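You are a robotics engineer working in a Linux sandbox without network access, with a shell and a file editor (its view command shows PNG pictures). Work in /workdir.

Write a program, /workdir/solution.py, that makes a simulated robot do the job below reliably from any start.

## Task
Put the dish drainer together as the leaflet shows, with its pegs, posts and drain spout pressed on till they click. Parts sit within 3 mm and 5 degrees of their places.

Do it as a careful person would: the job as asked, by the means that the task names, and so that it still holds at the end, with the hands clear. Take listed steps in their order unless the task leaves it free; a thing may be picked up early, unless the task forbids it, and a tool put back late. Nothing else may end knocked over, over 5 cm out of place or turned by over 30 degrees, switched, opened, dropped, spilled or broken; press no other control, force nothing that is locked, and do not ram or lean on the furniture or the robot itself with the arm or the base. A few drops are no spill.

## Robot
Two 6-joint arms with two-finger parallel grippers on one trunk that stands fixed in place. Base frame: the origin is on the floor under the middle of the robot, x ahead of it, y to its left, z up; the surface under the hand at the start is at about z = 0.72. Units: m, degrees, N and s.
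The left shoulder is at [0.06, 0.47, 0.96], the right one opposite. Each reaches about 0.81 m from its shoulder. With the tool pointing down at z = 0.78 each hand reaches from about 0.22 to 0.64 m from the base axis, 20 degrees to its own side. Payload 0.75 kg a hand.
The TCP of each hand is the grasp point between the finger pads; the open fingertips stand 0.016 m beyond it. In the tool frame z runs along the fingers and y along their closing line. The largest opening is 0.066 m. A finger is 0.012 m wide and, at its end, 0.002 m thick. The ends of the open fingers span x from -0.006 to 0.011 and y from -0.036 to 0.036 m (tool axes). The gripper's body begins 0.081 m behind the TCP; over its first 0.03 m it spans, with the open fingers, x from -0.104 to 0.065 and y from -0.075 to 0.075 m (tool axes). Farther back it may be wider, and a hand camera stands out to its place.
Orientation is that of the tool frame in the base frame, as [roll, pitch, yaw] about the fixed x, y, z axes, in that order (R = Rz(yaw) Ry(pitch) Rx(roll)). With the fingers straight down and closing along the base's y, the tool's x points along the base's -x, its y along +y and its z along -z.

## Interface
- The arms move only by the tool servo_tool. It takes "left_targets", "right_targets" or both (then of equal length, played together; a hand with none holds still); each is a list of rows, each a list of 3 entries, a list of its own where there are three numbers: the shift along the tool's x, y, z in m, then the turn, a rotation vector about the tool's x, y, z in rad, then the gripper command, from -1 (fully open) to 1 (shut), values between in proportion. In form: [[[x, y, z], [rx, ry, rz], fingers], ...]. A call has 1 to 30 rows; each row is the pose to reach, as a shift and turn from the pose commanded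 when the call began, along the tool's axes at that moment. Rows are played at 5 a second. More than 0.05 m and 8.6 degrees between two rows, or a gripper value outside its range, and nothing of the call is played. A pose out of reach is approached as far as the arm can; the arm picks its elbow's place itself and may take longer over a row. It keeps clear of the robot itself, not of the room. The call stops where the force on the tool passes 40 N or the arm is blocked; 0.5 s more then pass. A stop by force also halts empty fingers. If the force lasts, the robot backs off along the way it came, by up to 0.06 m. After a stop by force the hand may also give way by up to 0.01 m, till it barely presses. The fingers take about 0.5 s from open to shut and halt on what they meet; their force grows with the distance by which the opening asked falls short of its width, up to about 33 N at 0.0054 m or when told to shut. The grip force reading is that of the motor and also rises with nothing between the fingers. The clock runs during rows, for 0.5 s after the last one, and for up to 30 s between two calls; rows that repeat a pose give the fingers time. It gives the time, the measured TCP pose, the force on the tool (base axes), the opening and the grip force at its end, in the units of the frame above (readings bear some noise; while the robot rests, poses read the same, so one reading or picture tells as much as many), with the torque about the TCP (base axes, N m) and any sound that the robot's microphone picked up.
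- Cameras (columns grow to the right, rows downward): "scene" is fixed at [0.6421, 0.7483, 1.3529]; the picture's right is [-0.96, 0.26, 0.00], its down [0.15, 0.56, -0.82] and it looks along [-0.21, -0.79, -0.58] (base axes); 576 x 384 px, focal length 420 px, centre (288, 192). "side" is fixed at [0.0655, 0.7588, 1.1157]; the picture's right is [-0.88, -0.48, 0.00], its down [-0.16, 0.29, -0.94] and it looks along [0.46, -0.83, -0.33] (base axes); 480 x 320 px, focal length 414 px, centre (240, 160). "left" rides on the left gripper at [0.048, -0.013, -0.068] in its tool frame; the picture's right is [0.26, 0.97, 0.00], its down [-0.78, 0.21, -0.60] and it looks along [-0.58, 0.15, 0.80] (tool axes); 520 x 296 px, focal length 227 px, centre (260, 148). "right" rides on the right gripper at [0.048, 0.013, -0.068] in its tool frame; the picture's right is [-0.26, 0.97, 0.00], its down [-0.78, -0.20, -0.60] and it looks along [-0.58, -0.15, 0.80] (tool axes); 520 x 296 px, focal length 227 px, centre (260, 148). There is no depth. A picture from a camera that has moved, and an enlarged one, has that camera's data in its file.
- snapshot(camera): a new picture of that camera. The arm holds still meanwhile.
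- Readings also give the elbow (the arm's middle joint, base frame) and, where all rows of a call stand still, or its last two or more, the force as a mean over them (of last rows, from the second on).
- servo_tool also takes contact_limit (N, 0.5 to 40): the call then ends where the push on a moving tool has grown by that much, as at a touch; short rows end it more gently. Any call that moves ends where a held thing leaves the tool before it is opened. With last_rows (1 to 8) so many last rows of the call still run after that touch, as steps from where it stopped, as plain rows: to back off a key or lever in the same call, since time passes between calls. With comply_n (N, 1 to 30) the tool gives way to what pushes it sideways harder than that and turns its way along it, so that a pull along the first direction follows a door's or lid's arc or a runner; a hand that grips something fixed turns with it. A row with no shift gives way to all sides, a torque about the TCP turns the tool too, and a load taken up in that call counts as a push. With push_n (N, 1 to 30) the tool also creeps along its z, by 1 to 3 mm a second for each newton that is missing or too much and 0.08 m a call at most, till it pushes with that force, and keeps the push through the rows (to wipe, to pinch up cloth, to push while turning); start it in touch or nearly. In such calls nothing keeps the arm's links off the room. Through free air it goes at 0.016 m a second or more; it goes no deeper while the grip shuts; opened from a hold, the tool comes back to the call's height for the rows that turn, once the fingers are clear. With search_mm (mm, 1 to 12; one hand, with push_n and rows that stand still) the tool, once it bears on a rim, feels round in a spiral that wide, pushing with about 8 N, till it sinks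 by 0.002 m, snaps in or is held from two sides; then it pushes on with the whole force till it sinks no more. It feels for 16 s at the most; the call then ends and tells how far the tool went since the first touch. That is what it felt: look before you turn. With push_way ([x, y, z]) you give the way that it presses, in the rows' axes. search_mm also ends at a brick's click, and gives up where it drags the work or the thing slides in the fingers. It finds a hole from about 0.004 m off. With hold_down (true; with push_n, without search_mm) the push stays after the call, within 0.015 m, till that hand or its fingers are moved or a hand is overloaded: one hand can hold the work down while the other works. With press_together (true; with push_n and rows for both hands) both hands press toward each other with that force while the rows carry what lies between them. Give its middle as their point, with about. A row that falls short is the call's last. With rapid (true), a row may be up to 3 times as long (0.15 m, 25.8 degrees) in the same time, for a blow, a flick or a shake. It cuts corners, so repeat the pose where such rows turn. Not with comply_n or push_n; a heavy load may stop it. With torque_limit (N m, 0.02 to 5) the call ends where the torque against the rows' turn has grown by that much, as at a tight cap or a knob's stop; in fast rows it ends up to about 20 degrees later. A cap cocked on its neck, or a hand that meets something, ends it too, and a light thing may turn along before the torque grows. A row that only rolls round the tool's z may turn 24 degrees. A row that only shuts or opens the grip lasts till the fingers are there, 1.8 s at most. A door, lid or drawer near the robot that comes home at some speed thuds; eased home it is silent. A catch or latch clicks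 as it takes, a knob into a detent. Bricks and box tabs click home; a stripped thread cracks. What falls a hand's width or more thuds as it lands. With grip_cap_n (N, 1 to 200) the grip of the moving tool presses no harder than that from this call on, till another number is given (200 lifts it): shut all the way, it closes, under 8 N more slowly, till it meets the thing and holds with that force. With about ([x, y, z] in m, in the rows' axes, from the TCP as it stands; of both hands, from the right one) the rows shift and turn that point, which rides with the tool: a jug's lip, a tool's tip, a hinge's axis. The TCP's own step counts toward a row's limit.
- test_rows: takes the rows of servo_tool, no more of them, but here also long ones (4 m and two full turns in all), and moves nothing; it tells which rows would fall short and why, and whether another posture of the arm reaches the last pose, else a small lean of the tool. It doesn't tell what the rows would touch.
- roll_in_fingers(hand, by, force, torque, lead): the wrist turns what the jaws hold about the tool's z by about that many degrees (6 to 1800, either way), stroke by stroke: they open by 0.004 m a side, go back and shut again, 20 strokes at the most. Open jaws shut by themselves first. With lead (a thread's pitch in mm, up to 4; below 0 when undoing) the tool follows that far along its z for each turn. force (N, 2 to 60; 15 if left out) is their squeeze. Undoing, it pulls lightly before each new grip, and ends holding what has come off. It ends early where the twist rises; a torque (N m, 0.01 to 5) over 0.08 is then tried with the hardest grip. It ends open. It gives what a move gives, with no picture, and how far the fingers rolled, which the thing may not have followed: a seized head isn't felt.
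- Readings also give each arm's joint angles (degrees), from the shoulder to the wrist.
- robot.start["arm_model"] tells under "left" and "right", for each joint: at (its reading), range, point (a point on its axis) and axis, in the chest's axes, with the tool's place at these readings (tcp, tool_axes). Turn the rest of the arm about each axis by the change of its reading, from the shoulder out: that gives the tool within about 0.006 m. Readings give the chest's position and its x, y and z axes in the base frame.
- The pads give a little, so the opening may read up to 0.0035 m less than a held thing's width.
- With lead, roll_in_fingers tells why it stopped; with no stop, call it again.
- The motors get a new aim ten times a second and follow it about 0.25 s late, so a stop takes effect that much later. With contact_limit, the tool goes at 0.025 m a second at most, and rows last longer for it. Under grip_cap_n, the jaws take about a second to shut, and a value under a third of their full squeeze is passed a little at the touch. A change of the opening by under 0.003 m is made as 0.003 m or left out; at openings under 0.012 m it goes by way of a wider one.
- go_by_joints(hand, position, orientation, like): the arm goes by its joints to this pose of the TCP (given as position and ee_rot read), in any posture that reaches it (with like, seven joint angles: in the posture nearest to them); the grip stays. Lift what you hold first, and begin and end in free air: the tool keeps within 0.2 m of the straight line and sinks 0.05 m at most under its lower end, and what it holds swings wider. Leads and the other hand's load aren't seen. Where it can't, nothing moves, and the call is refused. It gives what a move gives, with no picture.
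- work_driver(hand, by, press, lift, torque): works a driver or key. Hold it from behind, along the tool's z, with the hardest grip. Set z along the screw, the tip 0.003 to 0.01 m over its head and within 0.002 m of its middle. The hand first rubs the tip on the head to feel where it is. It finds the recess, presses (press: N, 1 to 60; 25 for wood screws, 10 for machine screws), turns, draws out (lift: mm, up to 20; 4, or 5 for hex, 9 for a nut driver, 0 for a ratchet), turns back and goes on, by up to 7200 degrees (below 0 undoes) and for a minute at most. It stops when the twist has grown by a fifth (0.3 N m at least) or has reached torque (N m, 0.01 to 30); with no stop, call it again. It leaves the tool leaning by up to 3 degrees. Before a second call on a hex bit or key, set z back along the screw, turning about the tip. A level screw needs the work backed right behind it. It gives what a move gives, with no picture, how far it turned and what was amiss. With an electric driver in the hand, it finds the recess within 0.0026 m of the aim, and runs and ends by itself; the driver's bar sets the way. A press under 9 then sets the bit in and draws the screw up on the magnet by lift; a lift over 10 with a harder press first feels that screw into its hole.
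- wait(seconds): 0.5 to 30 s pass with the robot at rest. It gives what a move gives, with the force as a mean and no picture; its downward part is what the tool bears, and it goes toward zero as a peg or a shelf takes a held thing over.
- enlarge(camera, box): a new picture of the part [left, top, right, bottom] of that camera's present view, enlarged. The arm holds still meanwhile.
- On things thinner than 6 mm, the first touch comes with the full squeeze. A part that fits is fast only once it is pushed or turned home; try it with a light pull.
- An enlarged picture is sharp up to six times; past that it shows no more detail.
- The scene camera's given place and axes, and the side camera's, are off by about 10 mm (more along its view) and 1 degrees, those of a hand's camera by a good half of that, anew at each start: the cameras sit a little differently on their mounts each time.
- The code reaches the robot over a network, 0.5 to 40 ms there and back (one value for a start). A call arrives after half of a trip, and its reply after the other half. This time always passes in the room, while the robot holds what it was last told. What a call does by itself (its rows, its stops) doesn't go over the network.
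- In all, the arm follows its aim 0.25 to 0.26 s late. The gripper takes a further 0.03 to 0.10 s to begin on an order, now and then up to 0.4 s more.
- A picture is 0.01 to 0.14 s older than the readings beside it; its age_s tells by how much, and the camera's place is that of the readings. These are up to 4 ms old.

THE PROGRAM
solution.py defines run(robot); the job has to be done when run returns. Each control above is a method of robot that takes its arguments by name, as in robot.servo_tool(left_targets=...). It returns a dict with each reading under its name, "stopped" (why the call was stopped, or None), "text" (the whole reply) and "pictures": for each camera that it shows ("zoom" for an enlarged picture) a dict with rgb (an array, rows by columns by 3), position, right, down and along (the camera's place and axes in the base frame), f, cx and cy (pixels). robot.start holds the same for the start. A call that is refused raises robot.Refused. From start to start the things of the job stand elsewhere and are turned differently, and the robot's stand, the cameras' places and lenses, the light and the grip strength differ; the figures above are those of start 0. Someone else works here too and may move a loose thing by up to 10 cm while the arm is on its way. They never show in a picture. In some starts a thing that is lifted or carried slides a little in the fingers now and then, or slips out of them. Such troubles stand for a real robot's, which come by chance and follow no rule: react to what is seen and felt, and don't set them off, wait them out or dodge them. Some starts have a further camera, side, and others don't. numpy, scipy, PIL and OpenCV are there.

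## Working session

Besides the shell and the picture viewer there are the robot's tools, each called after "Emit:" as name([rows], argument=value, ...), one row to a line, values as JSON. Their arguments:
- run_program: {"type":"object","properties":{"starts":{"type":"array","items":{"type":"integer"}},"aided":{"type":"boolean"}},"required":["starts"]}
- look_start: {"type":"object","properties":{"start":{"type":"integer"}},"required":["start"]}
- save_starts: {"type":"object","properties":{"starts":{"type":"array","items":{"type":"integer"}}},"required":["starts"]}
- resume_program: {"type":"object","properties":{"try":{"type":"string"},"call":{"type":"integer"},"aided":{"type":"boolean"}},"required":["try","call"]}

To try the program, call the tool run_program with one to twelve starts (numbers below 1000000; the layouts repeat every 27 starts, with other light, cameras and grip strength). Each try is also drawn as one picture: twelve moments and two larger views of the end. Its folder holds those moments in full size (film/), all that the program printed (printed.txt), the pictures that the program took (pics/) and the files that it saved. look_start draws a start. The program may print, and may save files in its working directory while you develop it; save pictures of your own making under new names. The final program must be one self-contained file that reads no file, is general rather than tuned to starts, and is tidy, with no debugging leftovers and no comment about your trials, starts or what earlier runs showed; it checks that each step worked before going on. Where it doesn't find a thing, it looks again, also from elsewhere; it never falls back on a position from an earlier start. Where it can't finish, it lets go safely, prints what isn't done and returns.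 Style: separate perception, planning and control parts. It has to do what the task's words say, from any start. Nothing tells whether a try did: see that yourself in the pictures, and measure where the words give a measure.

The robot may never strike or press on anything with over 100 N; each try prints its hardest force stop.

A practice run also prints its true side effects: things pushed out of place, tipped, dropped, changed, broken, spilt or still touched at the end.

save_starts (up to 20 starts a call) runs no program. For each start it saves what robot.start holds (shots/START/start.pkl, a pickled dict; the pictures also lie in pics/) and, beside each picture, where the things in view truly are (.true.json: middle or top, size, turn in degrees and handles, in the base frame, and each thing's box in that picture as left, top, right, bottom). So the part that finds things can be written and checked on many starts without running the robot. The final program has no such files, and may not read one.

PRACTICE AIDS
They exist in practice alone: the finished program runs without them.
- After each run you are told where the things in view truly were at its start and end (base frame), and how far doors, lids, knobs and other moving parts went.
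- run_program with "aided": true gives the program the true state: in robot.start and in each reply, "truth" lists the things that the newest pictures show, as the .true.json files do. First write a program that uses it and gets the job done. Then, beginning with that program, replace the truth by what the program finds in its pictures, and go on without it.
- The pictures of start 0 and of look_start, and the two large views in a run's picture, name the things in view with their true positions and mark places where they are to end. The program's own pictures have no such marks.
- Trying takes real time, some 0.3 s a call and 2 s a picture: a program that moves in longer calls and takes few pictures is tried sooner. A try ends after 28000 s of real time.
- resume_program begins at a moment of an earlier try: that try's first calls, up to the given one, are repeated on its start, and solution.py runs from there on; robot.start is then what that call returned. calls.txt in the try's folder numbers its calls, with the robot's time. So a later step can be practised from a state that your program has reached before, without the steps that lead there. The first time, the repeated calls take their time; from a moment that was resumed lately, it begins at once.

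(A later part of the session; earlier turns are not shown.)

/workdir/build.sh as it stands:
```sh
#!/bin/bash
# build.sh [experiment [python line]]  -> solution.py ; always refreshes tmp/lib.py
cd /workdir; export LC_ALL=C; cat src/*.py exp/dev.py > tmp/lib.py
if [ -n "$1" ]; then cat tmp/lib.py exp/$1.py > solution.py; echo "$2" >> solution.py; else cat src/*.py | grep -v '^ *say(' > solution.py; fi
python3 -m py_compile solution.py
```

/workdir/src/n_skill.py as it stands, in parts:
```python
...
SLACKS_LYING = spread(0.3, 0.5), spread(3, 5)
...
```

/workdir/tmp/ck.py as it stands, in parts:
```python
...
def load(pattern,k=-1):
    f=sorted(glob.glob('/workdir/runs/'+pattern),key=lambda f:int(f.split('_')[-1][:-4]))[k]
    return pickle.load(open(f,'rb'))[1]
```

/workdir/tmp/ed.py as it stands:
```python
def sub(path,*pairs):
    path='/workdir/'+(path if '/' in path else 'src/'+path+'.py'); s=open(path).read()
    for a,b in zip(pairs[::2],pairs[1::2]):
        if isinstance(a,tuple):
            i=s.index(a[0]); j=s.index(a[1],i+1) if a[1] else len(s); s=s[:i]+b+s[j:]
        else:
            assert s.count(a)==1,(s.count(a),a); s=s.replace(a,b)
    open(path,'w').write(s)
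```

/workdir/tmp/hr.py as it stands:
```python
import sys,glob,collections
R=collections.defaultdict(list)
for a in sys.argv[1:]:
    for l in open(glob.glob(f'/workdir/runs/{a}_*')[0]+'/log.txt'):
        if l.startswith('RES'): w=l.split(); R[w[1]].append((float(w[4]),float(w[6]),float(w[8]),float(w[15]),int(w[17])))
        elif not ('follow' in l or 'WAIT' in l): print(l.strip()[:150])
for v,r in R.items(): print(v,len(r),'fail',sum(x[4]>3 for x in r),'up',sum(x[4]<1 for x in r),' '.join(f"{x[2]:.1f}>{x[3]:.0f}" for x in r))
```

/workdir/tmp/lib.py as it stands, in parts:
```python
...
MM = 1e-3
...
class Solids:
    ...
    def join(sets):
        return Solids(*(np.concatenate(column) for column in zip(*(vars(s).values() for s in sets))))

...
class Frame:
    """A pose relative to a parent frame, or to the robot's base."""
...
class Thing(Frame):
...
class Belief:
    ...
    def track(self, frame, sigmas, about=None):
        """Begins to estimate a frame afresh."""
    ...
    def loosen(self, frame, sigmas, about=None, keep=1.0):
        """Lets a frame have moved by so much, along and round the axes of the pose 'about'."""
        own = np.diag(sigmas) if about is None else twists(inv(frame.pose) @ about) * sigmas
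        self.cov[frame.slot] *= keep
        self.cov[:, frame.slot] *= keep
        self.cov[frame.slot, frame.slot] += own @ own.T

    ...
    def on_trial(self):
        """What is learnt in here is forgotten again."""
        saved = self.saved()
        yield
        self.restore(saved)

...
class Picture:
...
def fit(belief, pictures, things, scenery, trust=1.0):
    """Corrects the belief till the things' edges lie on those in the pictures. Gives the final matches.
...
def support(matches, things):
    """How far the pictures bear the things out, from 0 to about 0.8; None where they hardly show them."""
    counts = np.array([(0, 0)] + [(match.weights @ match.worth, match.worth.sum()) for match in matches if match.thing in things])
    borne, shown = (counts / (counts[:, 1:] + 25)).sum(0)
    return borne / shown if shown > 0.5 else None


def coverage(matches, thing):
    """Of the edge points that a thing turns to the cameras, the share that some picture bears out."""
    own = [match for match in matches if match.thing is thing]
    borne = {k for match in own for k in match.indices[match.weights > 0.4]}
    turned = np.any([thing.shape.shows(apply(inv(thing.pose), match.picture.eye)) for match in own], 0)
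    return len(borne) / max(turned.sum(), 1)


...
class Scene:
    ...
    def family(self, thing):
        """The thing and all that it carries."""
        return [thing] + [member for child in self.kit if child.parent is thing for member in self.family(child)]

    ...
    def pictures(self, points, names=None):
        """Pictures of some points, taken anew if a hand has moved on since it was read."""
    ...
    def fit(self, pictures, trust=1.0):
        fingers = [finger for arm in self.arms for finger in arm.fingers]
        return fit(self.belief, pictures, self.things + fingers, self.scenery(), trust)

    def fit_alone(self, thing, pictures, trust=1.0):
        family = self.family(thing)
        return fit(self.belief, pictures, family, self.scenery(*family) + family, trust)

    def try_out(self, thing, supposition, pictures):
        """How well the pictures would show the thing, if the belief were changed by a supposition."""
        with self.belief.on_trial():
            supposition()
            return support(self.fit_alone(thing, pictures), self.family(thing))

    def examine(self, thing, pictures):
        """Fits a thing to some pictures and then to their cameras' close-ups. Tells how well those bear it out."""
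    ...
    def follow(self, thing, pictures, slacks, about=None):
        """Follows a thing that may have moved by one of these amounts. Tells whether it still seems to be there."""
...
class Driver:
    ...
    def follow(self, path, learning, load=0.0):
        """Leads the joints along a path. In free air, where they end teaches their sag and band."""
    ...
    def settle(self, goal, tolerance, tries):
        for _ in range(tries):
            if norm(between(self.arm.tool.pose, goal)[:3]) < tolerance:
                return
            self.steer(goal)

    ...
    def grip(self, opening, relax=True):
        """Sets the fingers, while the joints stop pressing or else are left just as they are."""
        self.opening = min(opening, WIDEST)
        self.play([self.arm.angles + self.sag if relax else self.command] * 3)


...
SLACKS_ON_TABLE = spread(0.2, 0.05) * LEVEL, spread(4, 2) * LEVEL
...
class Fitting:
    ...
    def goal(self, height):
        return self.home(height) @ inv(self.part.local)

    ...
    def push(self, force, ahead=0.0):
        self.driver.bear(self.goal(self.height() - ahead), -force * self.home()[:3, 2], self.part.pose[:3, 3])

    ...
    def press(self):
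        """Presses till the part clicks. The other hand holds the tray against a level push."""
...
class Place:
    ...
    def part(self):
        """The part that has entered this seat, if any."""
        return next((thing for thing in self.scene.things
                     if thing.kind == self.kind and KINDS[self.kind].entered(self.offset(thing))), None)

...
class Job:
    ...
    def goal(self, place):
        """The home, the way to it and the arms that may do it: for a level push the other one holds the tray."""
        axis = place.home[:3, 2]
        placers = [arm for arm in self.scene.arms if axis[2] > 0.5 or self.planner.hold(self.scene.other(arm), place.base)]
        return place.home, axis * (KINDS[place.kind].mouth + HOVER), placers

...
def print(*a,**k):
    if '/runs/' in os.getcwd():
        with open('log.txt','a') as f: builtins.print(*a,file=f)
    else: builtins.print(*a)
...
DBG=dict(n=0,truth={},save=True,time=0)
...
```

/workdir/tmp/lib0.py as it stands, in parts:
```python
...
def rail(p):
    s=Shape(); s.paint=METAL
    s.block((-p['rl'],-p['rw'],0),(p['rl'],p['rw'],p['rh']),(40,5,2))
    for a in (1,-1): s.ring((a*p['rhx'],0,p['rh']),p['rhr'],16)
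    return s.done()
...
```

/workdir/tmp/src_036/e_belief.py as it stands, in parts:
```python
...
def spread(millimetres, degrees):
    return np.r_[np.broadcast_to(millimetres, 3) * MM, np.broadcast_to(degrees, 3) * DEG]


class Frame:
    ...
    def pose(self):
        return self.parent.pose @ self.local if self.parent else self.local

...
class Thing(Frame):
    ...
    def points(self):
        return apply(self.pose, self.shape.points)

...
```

Emit:
resume_program(try="036_start135", call=435, aided=true)

```text
start 135: the program ran to its end; ended at 1505 s after 1242 calls; force stops 0; side effects: none; picture: runs/037_start135/film.png
truly, at the start (base frame, m): plate hoop middle [0.54, 0.28, 0.775], turned -90.0 degrees; plate hoop middle [0.54, 0.248, 0.775], turned -90.0 degrees; plate hoop middle [0.54, 0.216, 0.775], turned -90.0 degrees; plate hoop middle [0.54, 0.184, 0.775], turned -90.0 degrees; cutlery cup middle [0.423, 0.39, 0.757], turned 16.0 degrees; orange divider middle [0.4, 0.28, 0.774], turned -90.0 degrees; side rail middle [0.341, -0.214, 0.726], turned -87.0 degrees; side rail middle [0.637, -0.077, 0.726], turned -93.0 degrees; yellow tumbler peg middle [0.534, -0.318, 0.778], turned -90.0 degrees; yellow tumbler peg middle [0.534, -0.37, 0.778], turned -90.0 degrees; yellow tumbler peg middle [0.534, -0.422, 0.778], turned -90.0 degrees; white corner post middle [0.586, -0.292, 0.772], turned -90.0 degrees; white corner post middle [0.586, -0.344, 0.772], turned -90.0 degrees; white corner post middle [0.586, -0.396, 0.772], turned -90.0 degrees; white corner post middle [0.586, -0.448, 0.772], turned -90.0 degrees; grey drain spout middle [0.469, -0.248, 0.73], turned -5.0 degrees
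truly, at the end (base frame, m): plate hoop middle [0.488, -0.044, 0.783], turned -90.0 degrees; plate hoop middle [0.489, -0.009, 0.783], turned -90.0 degrees; plate hoop middle [0.489, 0.027, 0.783], turned -90.0 degrees; plate hoop middle [0.489, 0.055, 0.783], turned -90.0 degrees; cutlery cup middle [0.423, 0.39, 0.757], turned 16.0 degrees; orange divider middle [0.4, 0.28, 0.774], turned -90.0 degrees; side rail middle [0.341, -0.214, 0.726], turned -87.0 degrees; side rail middle [0.637, -0.077, 0.726], turned -93.0 degrees; yellow tumbler peg middle [0.534, -0.318, 0.778], turned -90.0 degrees; yellow tumbler peg middle [0.534, -0.37, 0.778], turned -90.0 degrees; yellow tumbler peg middle [0.534, -0.422, 0.778], turned -90.0 degrees; white corner post middle [0.586, -0.292, 0.772], turned -90.0 degrees; white corner post middle [0.586, -0.344, 0.772], turned -90.0 degrees; white corner post middle [0.586, -0.396, 0.772], turned -90.0 degrees; white corner post middle [0.586, -0.448, 0.772], turned -90.0 degrees; grey drain spout middle [0.469, -0.248, 0.73], turned -5.0 degrees
```

```bash
cd /workdir; python3 tmp/hr.py 037
```

```text
==== l tilt 15 roll -15 q [-41, 51, 53, -11, 64, -34] 0.011800000000000001
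==== r tilt 30 roll -0 q [55, 54, 52, -29, 57, 66] 0.011800000000000001
real 1916.1426060199738
a 16 fail 4 up 6 -0.8>3 -0.5>-2 -0.9>-3 -0.8>-1 -0.3>2 -0.5>-0 -0.0>-0 -0.8>-4 1.3>-3 -1.3>-2 -1.3>-4 0.7>5 -0.5>-3 0.4>-0 1.1>0 0.6>0
Rb 16 fail 4 up 9 0.0>0 -0.6>-0 0.0>4 -0.7>-0 -0.4>-1 0.0>2 -0.2>-1 -0.3>-3 0.4>1 0.2>0 0.9>0 -0.3>-0 1.1>0 -0.3>-0 0.4>4 1.7>5
La 16 fail 3 up 8 0.1>2 -0.4>-0 0.2>5 -0.4>-0 -0.4>0 -0.0>1 0.0>4 0.0>-0 0.0>-4 0.1>0 -0.1>-2 -0.6>-0 -0.2>-0 0.1>0 -0.3>2 0.3>0
Hcn 16 fail 3 up 9 -0.4>-1 -0.4>-2 -0.0>1 -0.3>4 -0.4>-3 -0.6>-0 -0.5>-0 -0.8>-0 0.8>5 -0.5>-1 0.0>0 0.8>0 1.5>5 -0.3>-0 -0.1>0 0.2>0
SRcn 16 fail 5 up 6 -0.6>-0 -0.6>-3 -0.2>0 0.4>4 0.0>-0 -0.3>0 -0.3>-0 -0.6>-2 0.1>5 0.0>0 0.4>-4 0.3>-0 -0.3>-4 0.5>-3 -0.6>-1 -0.6>-2
Hbn 16 fail 1 up 10 -0.6>0 -0.3>0 -0.4>-0 -0.4>0 0.2>0 -0.4>0 -0.5>2 -0.2>-0 -1.5>-6 0.2>0 -0.3>-0 1.0>1 -0.2>2 0.6>0 0.1>-4 1.8>1
```

```bash
cd /workdir/tmp; python3 - <<'E'
from ed import sub
sub('n_skill','''            driver.grip(driver.opening)
            for gap in''','''            for gap in''','''            if self.kind.clicks:
                self.press()
            self.push(0)
''','''            if self.kind.clicks:
                self.press()
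            self.push(0)
            if self.part.kind == "hoop":  # Let go under any strain, it tips over on its small feet.
                self.driver.settle(self.goal(1.2 * MM), 0.7 * MM, tries=4)
''','''SLACKS_IN_SEAT = spread(0.3, 0.5), spread(3, 5)
''','''SLACKS_LYING = spread(0.3, 0.5), spread(3, 5)
SLACKS_IN_SEAT = spread(0.3, 0.6), spread(1.5, 5)
''','''        level = thing.parent is self.scene.table and thing.pose[2, 2] > 0.999
        if not self.scene.follow(thing, self.scene.pictures(thing.points(), names), SLACKS_ON_TABLE if level else SLACKS_IN_SEAT):
''','''        slacks, pivot = SLACKS_IN_SEAT, thing.pose
        if thing.parent is self.scene.table:
            slacks, pivot = SLACKS_ON_TABLE if thing.pose[2, 2] > 0.999 else SLACKS_LYING, pose(thing.middle)
        if not self.scene.follow(thing, self.scene.pictures(thing.points(), names), slacks, pivot):
''')
sub('g_scene','def follow(self, thing, pictures, slacks, about=None):','def follow(self, thing, pictures, slacks, pivot):','about=pose(thing.middle) if about is None else about)\n        merits','about=pivot)\n        merits')
E
cd ..; grep -n "\.follow(" src/*.py | cut -c1-150; cat src/e_belief.py src/fa_find.py; grep -B6 -A8 "follow rail \[0.02" runs/036_start139/log.txt | cut -c1-200
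```

```text
src/m_control.py:75:        self.follow(np.array([np.interp(paces / paces[-1] * marks[-1], marks, column) for column in corners.T]).T, 0.7)
src/m_control.py:85:        self.follow(self.arm.angles_for(np.array([nudged(start, step * share) for share in shares])), learning)
src/m_control.py:88:        self.follow(self.arm.angles_for(goal), learning)
src/m_control.py:93:        self.follow(self.arm.angles_for(goal), 0, force @ levers / STIFFNESS)
src/n_skill.py:53:        return self.scene.follow(part, pictures, SLACKS_IN_HAND, self.holder(part).tool.pose @ PINCH)
src/n_skill.py:74:        if not self.scene.follow(thing, self.scene.pictures(thing.points(), names), slacks, pivot):


# =============================================================================
# Perception, 1: one Gaussian belief over the errors of arms, cameras and things.
# =============================================================================

def spread(millimetres, degrees):
    return np.r_[np.broadcast_to(millimetres, 3) * MM, np.broadcast_to(degrees, 3) * DEG]


class Frame:
    """A pose relative to a parent frame, or to the robot's base."""

    def __init__(self, local, parent=None):
        self.local, self.parent, self.slot = local, parent, None

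    @property
    def pose(self):
        return self.parent.pose @ self.local if self.parent else self.local

    def own_effect(self):
        return twists(self.pose)

    def correct(self, step):
        self.local = self.local @ pose(step[:3], rot(step[3:]))


class Joints(Frame):
    """An arm: its joints stand off their readings by unknown offsets."""

    def __init__(self, parent):
        super().__init__(pose(), parent)
        self.angles, self.offsets = np.zeros(6), np.zeros(6)

    def read(self, angles):
        self.angles = angles
        self.local = tool_pose(angles + self.offsets)

    def own_effect(self):
        return twists(self.parent.pose) @ jacobian(self.angles + self.offsets, np.zeros(3))

    def correct(self, step):
        self.offsets = self.offsets + step
        self.read(self.angles)


class Thing(Frame):
    def __init__(self, kind, local, parent=None):
        super().__init__(local, parent)
        self.kind, self.shape, self.taken_at = kind, SHAPES[kind], None

    @property
    def middle(self):
        return apply(self.pose, self.shape.middle)

    def points(self):
        return apply(self.pose, self.shape.points)

    def solids(self):
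        return self.shape.solids.moved(self.pose)


def solids_of(things):
    return Solids.join([thing.solids() for thing in things])


class Belief:
    def __init__(self):
        self.frames, self.cov = [], np.zeros((0, 0))

    def track(self, frame, sigmas, about=None):
        """Begins to estimate a frame afresh."""
        if frame.slot is None:
            frame.slot = slice(len(self.cov), len(self.cov) + 6)
            self.frames.append(frame)
            self.cov = np.pad(self.cov, (0, 6))
        self.loosen(frame, sigmas, about, keep=0.0)
        return frame

    def loosen(self, frame, sigmas, about=None, keep=1.0):
        """Lets a frame have moved by so much, along and round the axes of the pose 'about'."""
        own = np.diag(sigmas) if about is None else twists(inv(frame.pose) @ about) * sigmas
        self.cov[frame.slot] *= keep
        self.cov[:, frame.slot] *= keep
        self.cov[frame.slot, frame.slot] += own @ own.T

    def effect(self, frame):
        """How the frame moves with each of the errors."""
        matrix = np.zeros((6, len(self.cov)))
        while frame:
            if frame.slot:
                matrix[:, frame.slot] = frame.own_effect()
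            frame = frame.parent
        return matrix

    def effect_within(self, frame, other):
        return twists(inv(frame.pose)) @ (self.effect(frame) - self.effect(other))

    def doubt(self, frame, other):
        """How far a frame may be off along and round its own axes, judged from another frame."""
        rows = self.effect_within(frame, other)
        return np.sqrt(np.diag(rows @ self.cov @ rows.T))

    def observe(self, frame, other, T, sigmas):
        """Takes a frame, judged from another, to have the pose T, give or take so much."""
        rows = self.effect_within(frame, other)
        link, own = self.cov @ rows.T, rows @ self.cov @ rows.T
        self.correct(link @ np.linalg.solve(own + np.diag(sigmas / 5) ** 2, between(pose(), inv(frame.pose) @ T)))
        self.cov = self.cov - link @ np.linalg.solve(own + np.diag(sigmas) ** 2, link.T)

    def saved(self):
        return self.cov.copy(), [dict(vars(frame)) for frame in self.frames]

    def restore(self, saved):
        self.cov = saved[0].copy()
        for frame, state in zip(self.frames, saved[1]):
            vars(frame).update(state)

    @contextlib.contextmanager
    def on_trial(self):
        """What is learnt in here is forgotten again."""
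        saved = self.saved()
        yield
        self.restore(saved)

    def correct(self, step):
        for frame in self.frames:
            frame.correct(step[frame.slot])


# =============================================================================
# Perception, 3: searching the pictures for things whose place isn't known.
# =============================================================================

DIRECTIONS = 8
GUESSES = 150000
TOLERANCES = np.array([7, 4.5, 3, 2]) * MM
ROW_PITCH = spread((45, 45, 0), 0)  # A row of like features also fits when it is shifted by so much.
DICE = np.random.default_rng(0)
LEVEL, FREE = np.array([1, 1, 0.005, 0.01, 0.01, 1]), np.ones(6)


def prominence(shape):
    """For 5 x 5 x 5 lines of sight, how well each edge point shows: outlines best, hidden ones not at all."""
    table = []
    for line in itertools.product(range(-2, 3), repeat=3):
        eye = shape.middle + unit(np.add(line, 0.01))
        rays = shape.contour(eye) - eye
        aside = unit(np.cross(rays, shape.tangents)) * 1.5 * MM
        outline = sum(np.isinf(shape.solids.cast(eye, rays + sign * aside)[0]) for sign in SIGNS) > 0
        table.append(shape.shows(eye) * np.where(outline, 1, 0.4))
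    return np.array(table, np.float32)


def rests_of(thing, ups=None):
    """The poses in which a thing lies on the plane z = 0, its middle over the origin."""
    turns = [turn_onto(up, Z) for up in ups or SIDES_UP.get(thing.kind, [Z])]
    return [pose(-np.r_[(turn @ thing.shape.middle)[:2], (thing.shape.solids.wire @ turn[2]).min()], turn) for turn in turns]


def strewn(rests, centre, radius):
    """Random poses of a thing that lies in one of some ways around a place."""
    places = np.tile(pose(centre), (GUESSES, 1, 1))
    places[:, :2, 3] += DICE.uniform(-radius, radius, (GUESSES, 2))
    places[:, :3, :3] = Rotation.from_rotvec(Z * DICE.uniform(-math.pi, math.pi, (GUESSES, 1))).as_matrix()
    return places @ np.resize(rests, places.shape)


def scattered(poses, pivot, sigmas):
    """The poses, each shifted at random and turned about a point of its own."""
    steps = DICE.normal(size=(len(poses), 6)) * sigmas
    moved = poses.copy()
    moved[:, :3, :3] = Rotation.from_rotvec(steps[:, 3:]).as_matrix() @ poses[:, :3, :3]
    moved[:, :3, 3] += steps[:, :3] + (poses - moved)[:, :3, :3] @ pivot
    return moved


def tumbled(shape, poses, floor, tips):
    """The poses, each tipped by about one of some angles and set down on the table or on something low."""
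    poses, wire = scattered(poses, shape.middle, DICE.choice(tips, (len(poses), 1)) * spread(0, 1)), shape.solids.wire
    lowest = (poses[:, 2, :3] @ wire[DICE.permutation(len(wire))[:60]].T).min(1)
    poses[:, 2, 3] = floor + DICE.uniform(0, 25 * MM, len(poses)) - lowest
    return poses


def pinched(shape, T):
    """Poses of a thing that has slid and swung anyhow, between fingers that close on the origin along y."""
    swings = DICE.choice((5, 90), (GUESSES, 1)) * spread(0, Y) + spread(Y, 4)
    poses = scattered(np.tile(T, (GUESSES, 1, 1)), shape.middle, swings)
    spots = np.c_[DICE.uniform(shape.solids.wire.min(0), shape.solids.wire.max(0), (GUESSES, 3)), np.ones(GUESSES)]
    poses[:, :, 3] -= np.einsum("nij,nj->ni", poses, spots) * (1, 0, 1, 0)
    return poses


def swarm(thing, poses):
    """Points that show where a thing would be in any of many poses."""
    return np.vstack([apply(T, thing.shape.points[k::30]) for k, T in enumerate(poses[:30])])


class EdgeMap:
    """For each direction, how far each pixel lies from such an edge in the colours of a shape."""

    def __init__(self, picture, shape, weights, solids):
        self.picture, self.shape, self.weights = picture, shape, weights
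        grid = np.moveaxis(np.mgrid[:picture.size[0]:4, :picture.size[1]:4], 0, -1) + 1.5
        depth, paint = solids.cast(picture.eye, picture.rays(grid.reshape(-1, 2)))
        depth[np.isin(paint, [*shape.solids.paints, PAPER])] = 0  # Look-alikes and the leaflet's drawings don't count.
        self.depth = ndimage.minimum_filter(depth.reshape(grid.shape[:2]), 3) + 5 * MM
        rgb = cv2.GaussianBlur(picture.rgb, (0, 0), 0.7)
        dy, dx = 2 * np.array(np.gradient(rgb @ STRESS_HUE, axis=(0, 1))) / (rgb.max(2, keepdims=True) + 25)
        angle = np.arctan2(2 * np.sum(dx * dy, 2), np.sum(dx ** 2 - dy ** 2, 2)) / 2
        edges = cv2.Canny(np.int16(dx * 1000), np.int16(dy * 1000), 35, 70, L2gradient=True) > 0
        edges &= ndimage.maximum_filter(LIKENESS[shape.solids.paints].max(0)[paint_of(rgb)], 5) > 0.6
        sector = math.pi / DIRECTIONS
        self.distances = np.array([
            cv2.distanceTransform(np.uint8(~edges | (np.abs(wrap(angle - k * sector, math.pi)) > 0.8 * sector)), cv2.DIST_L2, 3).T
            for k in range(DIRECTIONS)]).clip(0, 1000)

    def agreement(self, poses, chosen, tolerance):
        """How well the chosen edge points lie on edges, for each of many poses."""
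        picture, shape = self.picture, self.shape
        local = (inv(picture.camera.pose) @ poses)[:, :3].astype(np.float32)
        turn = local[..., :3].transpose(0, 2, 1)
        points = shape.points[chosen].astype(np.float32) @ turn + local[:, None, :, 3]
        across = np.cross(points, shape.tangents[chosen].astype(np.float32) @ turn)
        points += across * (shape.radii[chosen] / (np.linalg.norm(across, axis=2, keepdims=True) + 1e-9))
        depth = np.maximum(points[..., 2], MM)
        pixels = np.rint(points[..., :2] * (picture.f / depth[..., None]) + picture.centre).astype(np.int32)
        u, v = pixels[..., 0].clip(0, picture.size[0] - 1), pixels[..., 1].clip(0, picture.size[1] - 1)
        direction = np.rint(np.arctan2(across[..., 1], across[..., 0]) * (DIRECTIONS / math.pi)).astype(np.int32) % DIRECTIONS
        sight = unit(np.einsum("nij,nj->ni", turn, -(local @ np.r_[shape.middle, 1])))
        weight = self.weights[:, chosen][np.rint(2.4 * sight + 2).astype(int) @ (25, 5, 1)]
        weight *= (u == pixels[..., 0]) & (v == pixels[..., 1]) & (depth < self.depth[u // 4, v // 4])
        miss = self.distances[direction, u, v] * depth / (picture.f * tolerance)
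        return np.sum(weight * (np.exp(-miss ** 2 / 2) - 0.3), 1)


def search(shape, poses, freedom, pictures, solids):
    """The few poses, among or near the given ones, at which a shape best explains the pictures' edges.
    freedom tells in which of the six ways it can move."""
    weights = prominence(shape)
    maps = [EdgeMap(picture, shape, weights, solids) for picture in pictures]
    size = np.linalg.norm(shape.points - shape.middle, axis=1).max()
    for tolerance in TOLERANCES:
        order, scores = DICE.permutation(len(shape.points)), np.zeros(len(poses))
        for chosen, kept in zip(np.split(order, (10, 40, 140)), (12000, 2000, 400)):
            scores += sum(edges.agreement(poses, chosen, tolerance) for edges in maps)
            best = np.argsort(-scores)[:kept]
            poses, scores = poses[best], scores[best]
        places = np.c_[poses @ np.r_[shape.middle, 1], poses[:, :3, shape.length_axis] * size]
        outdone = np.tril(cdist(places, places) < 20 * MM, -1).sum(1)
        leaders, poses = poses[(outdone == 0) & (scores > max(0.7 * scores[0], 8))], poses[outdone < 6][:100]
        jitter = np.repeat((0.7, 0.9 / size), 3) * tolerance * freedom
        poses = np.r_[poses, scattered(np.resize(poses, (6000, 4, 4)), shape.middle, jitter),
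                      scattered(np.resize(poses[:6], (4000, 4, 4)), shape.middle, ROW_PITCH)]
    return [T for T in leaders if shape.solids.moved(T).gap(solids, MM) > -8 * MM][:3]
[1312s L229] press 12.0 -0.4 [-1.5  2.3  1.1] G 30.1 w 6.7 F [-1. -3. 10.] off [-0.26 -0.08  0.99] [ 0.26 -0.04 -0.08] sup 0.77 truth-est [-5.99 -0.56  0.82] tilt 0 yaw -127.0
[1314s L230] press 15.5 -0.2 [-1.2  2.6  0.4] G 30.3 w 6.7 F [-2. -1. 15.] off [-0.3  -0.31  1.06] [ 0.05 -0.03  0.01] sup 0.76 truth-est [-5.98 -1.45  0.74] tilt 0 yaw -127.0
   TEXT ['heard: snap']
[1315s L231] press 19.0 -0.0 [-1.1  1.6  1. ] G 30.1 w 6.7 F [-1. -1. 17.] off [0.02 0.02 0.14] [ 0.08 -0.12  0.06] sup 0.76 truth-est [-6.21 -0.7   0.66] tilt 0 yaw -127.0
[1325s L232] DONE post [-0.09  0.06  0.29] [0.06 0.01 0.05] truth-est [-6.11 -0.81  0.53] tilt 0 yaw -127.0
[1325s L233] ===== rail 1 r tilt 20 roll 0 q [56, 37, 105, 30, 26, 119] at [-24, 0, 13] -> r tilt 20 roll 0 q [34, 55, 46, 19, 71, 121]
[1343s L234] follow rail [0.02, 0.51] True
Trying again: the fingers missed the rail
[1356s L236] scan [ 0.28 -0.03  0.73] [ 0.11 65.  ] {'anyhow': True}
[1368s L237] no rail 0.00 0.00 0.00  2s
[1375s L237] WAIT
[1375s L237] FOUND rail 0.77(le.80 ri.70 sc.81 si.73 c0.89) 0.77(le.81 ri.70 sc.81 si.72 c0.89) [ 291 -117  726] yaw 93 up 1.00 14s
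[1375s L237] ===== rail 1 r tilt 20 roll -0 q [64, 52, 72, -9, 75, -23] at [45, 0, 13] -> r tilt 20 roll 0 q [32, 51, 53, 19, 68, 118]
[1443s L243] aim G 30.2 w 19.2 F [14.  8. -2.] off [ 0.69 -0.01 18.92] [-0.31  0.1  -0.01] sup 0.77 truth-est [-5.4  -1.7   0.97] tilt 1 yaw 90.0
[1444s L243] peck G 29.9 w 19.2 F [-5. -5.  1.] off [ 0.69  0.15 14.41] [-0.08  0.05 -0.  ] sup 0.77 truth-est [-5.54 -1.7   0.48] tilt 1 yaw 90.0
```

```bash
cd /workdir; ./build.sh; grep -n "def rail_shape" -A10 src/d_models.py; cd tmp; cat > rs.py <<'E'
from lib import *
import sys,glob
DBG['save']=False
def world(f):
    ps,scen=pickle.load(open(f,'rb')); B=Belief()
    things=[Thing(k,T) for k,T in scen]
    pics=[Picture(dict(rgb=cv2.imdecode(p['rgb'],1),f=p['f'],cx=p['cx'],cy=p['cy']),'c',B.track(Frame(p['pose']),spread(.3,.05))) for p in ps]
    return B,things,pics
if __name__=='__main__':
  for d in sorted(glob.glob('../runs/036_*')):
    for l in open(d+'/log.txt'):
        if m:=re.match(r'\[\d+s L(\d+)\] ===== rail',l):
          for dn in (1,3):
            B,things,pics=world(f'{d}/look{int(m[1])+dn:03d}.pkl')
            rails=[t for t in things if t.kind=='rail']; fing=[t for t in things if t.kind=='finger']
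            r=min(rails,key=lambda t:min(cdist(t.points(),[f.pose[:3,3]]).min() for f in fing)); T=r.local; out=[]
            B.track(r,spread(.3,.1))
            for s in (0,15,-15,30,-30,60,-60,95):
                with B.on_trial():
                    r.local=T@pose(X*s*MM); B.loosen(r,SLACKS_ON_TABLE[1]); out.append(support(fit(B,pics,[r],things),[r]) or -1)
            print(d[-3:],dn,len(pics),np.array(out))
E
python3 rs.py
```

```text
111:def rail_shape():
112-    s = Shape(METAL)
113-    s.block((-156.8, -9.8, 0), (156.8, 9.8, 12.5), (40, 5, 2))
114-    for a in SIGNS:
115-        s.ring((a * 145, 0, 12.5), 4.9, 16)
116-    return s.done()
117-
118-
119-def peg_board_shape():
120-    s = Shape(WOOD)
121-    s.block((-44.8, -109.8, 0), (44.8, 109.8, 7.7), (12, 26, 1))
135 1 3 [0.8  0.76 0.75 0.75 0.71 0.73 0.73 0.7 ]
135 3 3 [0.8  0.73 0.78 0.72 0.79 0.68 0.81 0.68]
135 1 4 [0.72 0.6  0.63 0.57 0.63 0.56 0.6  0.56]
135 3 4 [0.76 0.67 0.65 0.65 0.65 0.61 0.64 0.61]
137 1 2 [0.84 0.78 0.8  0.65 0.73 0.64 0.71 0.62]
137 3 2 [0.77 0.72 0.69 0.75 0.68 0.71 0.67 0.62]
137 1 4 [ 0.65  0.59 -1.    0.49 -1.    0.39 -1.    0.53]
137 3 4 [0.77 0.56 0.54 0.57 0.58 0.61 0.52 0.61]
138 1 3 [0.64 0.53 0.51 0.48 0.52 0.46 0.53 0.41]
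138 3 3 [0.66 0.55 0.52 0.53 0.5  0.53 0.48 0.44]
138 1 4 [0.7  0.6  0.61 0.57 0.56 0.57 0.51 0.55]
138 3 4 [0.77 0.66 0.66 0.63 0.63 0.6  0.61 0.6 ]
139 1 2 [0.   0.32 0.01 0.3  0.   0.54 0.23 0.52]
139 3 2 [0.71 0.64 0.71 0.63 0.55 0.53 0.49 0.47]
139 1 3 [0.69 0.55 0.54 0.5  0.56 0.49 0.53 0.5 ]
139 3 3 [0.74 0.62 0.61 0.6  0.56 0.61 0.53 0.66]
139 1 4 [0.73 0.68 0.66 0.64 0.6  0.61 0.56 0.6 ]
139 3 3 [0.81 0.76 0.74 0.71 0.69 0.66 0.63 0.67]
142 1 2 [0.59 0.48 0.57 0.47 0.68 0.43 0.56 0.44]
142 3 1 [0.83 0.84 0.83 0.84 0.84 0.85 0.72 0.83]
142 1 3 [ 0.7  -1.    0.4  -1.    0.37 -1.    0.44 -1.  ]
142 3 3 [0.78 0.63 0.61 0.6  0.57 0.61 0.55 0.59]
147 1 4 [0.77 0.67 0.67 0.68 0.66 0.62 0.68 0.61]
147 3 4 [0.72 0.59 0.58 0.63 0.58 0.57 0.61 0.53]
147 1 4 [0.7  0.52 0.57 0.57 0.54 0.56 0.52 0.56]
147 3 4 [0.74 0.57 0.6  0.61 0.59 0.61 0.59 0.58]
```

```bash
cd /workdir/tmp; cat > rs2.py <<'E'
from rs import *
def cross(ms,r):
    w=np.concatenate([[]]+[m.weights[np.abs(r.shape.tangents[m.indices,0])<0.7] for m in ms if m.thing is r])
    return f"{w.mean():.2f}/{len(w):<3d}" if len(w) else '  -     '
for d in sorted(glob.glob('../runs/036_*'))+sorted(glob.glob('../runs/027_*')):
    for l in open(d+'/log.txt'):
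        if m:=re.match(r'\[\d+s L(\d+)\] ===== rail',l):
          for dn in (1,):
            B,things,pics=world(f'{d}/look{int(m[1])+dn:03d}.pkl')
            rails=[t for t in things if t.kind=='rail']; fing=[t for t in things if t.kind=='finger']
            r=min(rails,key=lambda t:min(cdist(t.points(),[f.pose[:3,3]]).min() for f in fing)); T=r.local; out=[]
            B.track(r,spread(.3,.1))
            for s in (0,15,-15,30,-30,60,-60,95):
                with B.on_trial():
                    r.local=T@pose(X*s*MM); out.append(cross(fit(B,pics,[r],things),r))
            print(d[-3:],dn,len(pics),*out)
E
python3 rs2.py
```

```text
135 1 3 0.75/25  0.13/24  0.28/31  0.07/23  0.15/45  0.04/33  0.14/34  0.07/44 
135 1 4 0.72/78  0.25/84  0.16/70  0.08/66  0.12/52  0.06/53  0.05/58  0.07/42 
137 1 2 0.77/30  0.40/35  0.44/27  0.13/43  0.28/26  0.06/36  0.13/25  0.08/36 
137 1 4 0.63/6   0.35/7   0.19/12  0.15/8   0.05/21  0.31/16  0.11/8   0.44/4  
138 1 3 0.78/70  0.29/66  0.31/60  0.06/48  0.12/46  0.01/47  0.06/30  0.03/44 
138 1 4 0.73/95  0.31/85  0.32/89  0.11/58  0.15/83  0.08/40  0.09/71  0.06/53 
139 1 2 0.02/42  0.01/36  0.03/36  0.02/26  0.00/23  0.01/19  0.21/22  0.02/28 
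139 1 3 0.75/67  0.23/57  0.27/64  0.07/41  0.09/57  0.05/30  0.08/52  0.02/18 
139 1 4 0.72/78  0.22/75  0.26/86  0.07/74  0.15/94  0.08/77  0.09/89  0.08/79 
142 1 2 0.41/29  0.05/23  0.24/29  0.06/14  0.06/26  0.00/13  0.07/24  0.00/15 
142 1 3 0.81/18  0.12/14  0.19/22  0.29/9   0.14/22    -      0.18/8     -     
147 1 4 0.76/80  0.24/59  0.21/64  0.10/52  0.12/55  0.17/66  0.07/33  0.09/63 
147 1 4 0.70/129 0.20/100 0.24/100 0.06/67  0.05/77  0.04/48  0.06/69  0.01/41 
104 1 4 0.80/55  0.21/49  0.26/46  0.23/32  0.03/37  0.14/22  0.05/47  0.15/22 
104 1 4 0.78/101 0.22/87  0.15/89  0.04/71  0.06/76  0.05/49  0.03/58  0.08/28 
t67 1 3 0.77/37  0.17/32  0.24/37  0.15/21  0.15/37  0.16/24  0.01/26  0.01/44 
t67 1 3 0.77/63  0.25/64  0.28/56  0.15/63  0.17/42  0.09/59  0.16/9   0.11/59 
t72 1 3 0.73/55  0.17/49  0.27/54  0.11/42  0.17/41  0.11/48  0.16/17  0.04/55 
t72 1 2 0.69/35  0.20/41  0.14/33  0.04/35  0.09/15  0.04/31  0.05/14  0.00/15 
t73 1 2 0.77/38  0.34/33  0.23/37  0.32/27  0.21/37  0.08/33  0.11/37  0.08/22 
t73 1 4 0.70/60  0.26/59  0.09/59  0.22/59  0.07/51  0.02/39  0.03/44  0.00/24 
t79 1 2 0.73/53  0.27/46  0.33/47  0.07/35  0.12/37  0.08/53  0.13/37  0.10/39 
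t79 1 2 0.82/30  0.14/24  0.16/30  0.00/15  0.00/30  0.01/15  0.05/27    -     
t80 1 4 0.78/84  0.22/77  0.19/84  0.15/63  0.08/64  0.20/43  0.05/59  0.06/48 
t80 1 3 0.72/55  0.28/55  0.15/62  0.14/46  0.06/49  0.05/41  0.03/28  0.17/32 
```

```bash
cd /workdir/tmp; python3 - <<'E'
from ed import sub
sub('f_vision','''def coverage(matches, thing):''','''def end_support(matches, rail):
    """How far the pictures bear out a rail's ends. Its long edges fit even when it has slid lengthwise."""
    crosswise = np.abs(rail.shape.tangents[:, 0]) < 0.7
    weights = [weight for match in matches if match.thing is rail for weight in match.weights[crosswise[match.indices]]]
    return (sum(weights) + 3) / (len(weights) + 3)


def coverage(matches, thing):''')
sub('g_scene','''            return support(self.fit_alone(thing, pictures), self.family(thing))

    def examine''','''            matches = self.fit_alone(thing, pictures)
            merit = support(matches, self.family(thing))
        return min(merit, end_support(matches, thing)) if merit and thing.kind == "rail" else merit

    def examine''')
E
cd ..; ./build.sh; cd tmp; cat > rs3.py <<'E'
from rs import *
for d in sorted(glob.glob('../runs/036_*'))+sorted(glob.glob('../runs/027_*')):
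    L=[int(m[1]) for l in open(d+'/log.txt') if (m:=re.match(r'\[\d+s L(\d+)\] ===== rail',l))]; out=[]
    for f in sorted(glob.glob(d+'/look*.pkl'))[L[0]+1:]:
        B,things,pics=world(f)
        for r in [t for t in things if t.kind=='rail']:
            B.track(r,spread(.3,.1)); m=fit(B,pics,[r],things); s=support(m,[r])
            if s: out.append((end_support(m,r),s,int(f[-7:-4])-L[0]))
    print(d[-3:],len(out),' '.join('%.2f(%.2f,%d)'%o for o in sorted(out)[:6]))
E
python3 rs3.py
```

```text
135 62 0.63(0.73,10) 0.67(0.75,38) 0.73(0.72,12) 0.75(0.78,9) 0.75(0.76,14) 0.75(0.74,5)
137 71 0.63(0.62,13) 0.64(0.69,10) 0.68(0.73,39) 0.68(0.73,39) 0.69(0.70,5) 0.71(0.78,28)
138 63 0.65(0.69,13) 0.66(0.76,34) 0.68(0.76,37) 0.70(0.70,33) 0.72(0.74,21) 0.73(0.73,10)
139 75 0.08(0.01,1) 0.38(0.34,20) 0.41(0.60,2) 0.62(0.58,20) 0.65(0.59,14) 0.66(0.74,41)
142 58 0.47(0.60,1) 0.66(0.67,10) 0.67(0.71,8) 0.69(0.73,4) 0.69(0.69,5) 0.70(0.69,37)
147 62 0.65(0.68,15) 0.65(0.73,37) 0.66(0.76,20) 0.69(0.71,8) 0.70(0.70,10) 0.71(0.69,11)
104 62 0.64(0.75,18) 0.68(0.70,37) 0.69(0.72,10) 0.73(0.71,37) 0.73(0.72,4) 0.74(0.83,33)
t67 55 0.62(0.70,37) 0.63(0.78,35) 0.65(0.71,15) 0.65(0.62,5) 0.68(0.74,37) 0.69(0.74,10)
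t72 69 0.49(0.60,19) 0.57(0.52,20) 0.64(0.70,4) 0.65(0.71,43) 0.69(0.70,4) 0.71(0.74,31)
t73 75 0.19(0.47,16) 0.57(0.73,39) 0.67(0.69,12) 0.68(0.71,41) 0.68(0.71,4) 0.69(0.73,10)
t79 47 0.69(0.78,20) 0.72(0.75,34) 0.73(0.78,37) 0.74(0.75,18) 0.74(0.74,25) 0.74(0.76,1)
t80 59 0.14(0.27,16) 0.24(0.42,4) 0.51(0.63,20) 0.60(0.65,19) 0.61(0.65,18) 0.66(0.69,21)
```

```bash
cd /workdir && ./build.sh main "MAXT=10" && wc -l solution.py src/*.py && ls runs | tail -5
```

```text
  2528 solution.py
   106 src/a_geom.py
    48 src/b_arm.py
   146 src/c_shape.py
   220 src/d_models.py
   128 src/e_belief.py
   181 src/f_vision.py
   128 src/fa_find.py
   248 src/g_scene.py
    77 src/j_parts.py
   339 src/k_plan.py
   114 src/m_control.py
   325 src/n_skill.py
   288 src/p_task.py
  4876 total
036_start138
036_start139
036_start142
036_start147
037_start135
```

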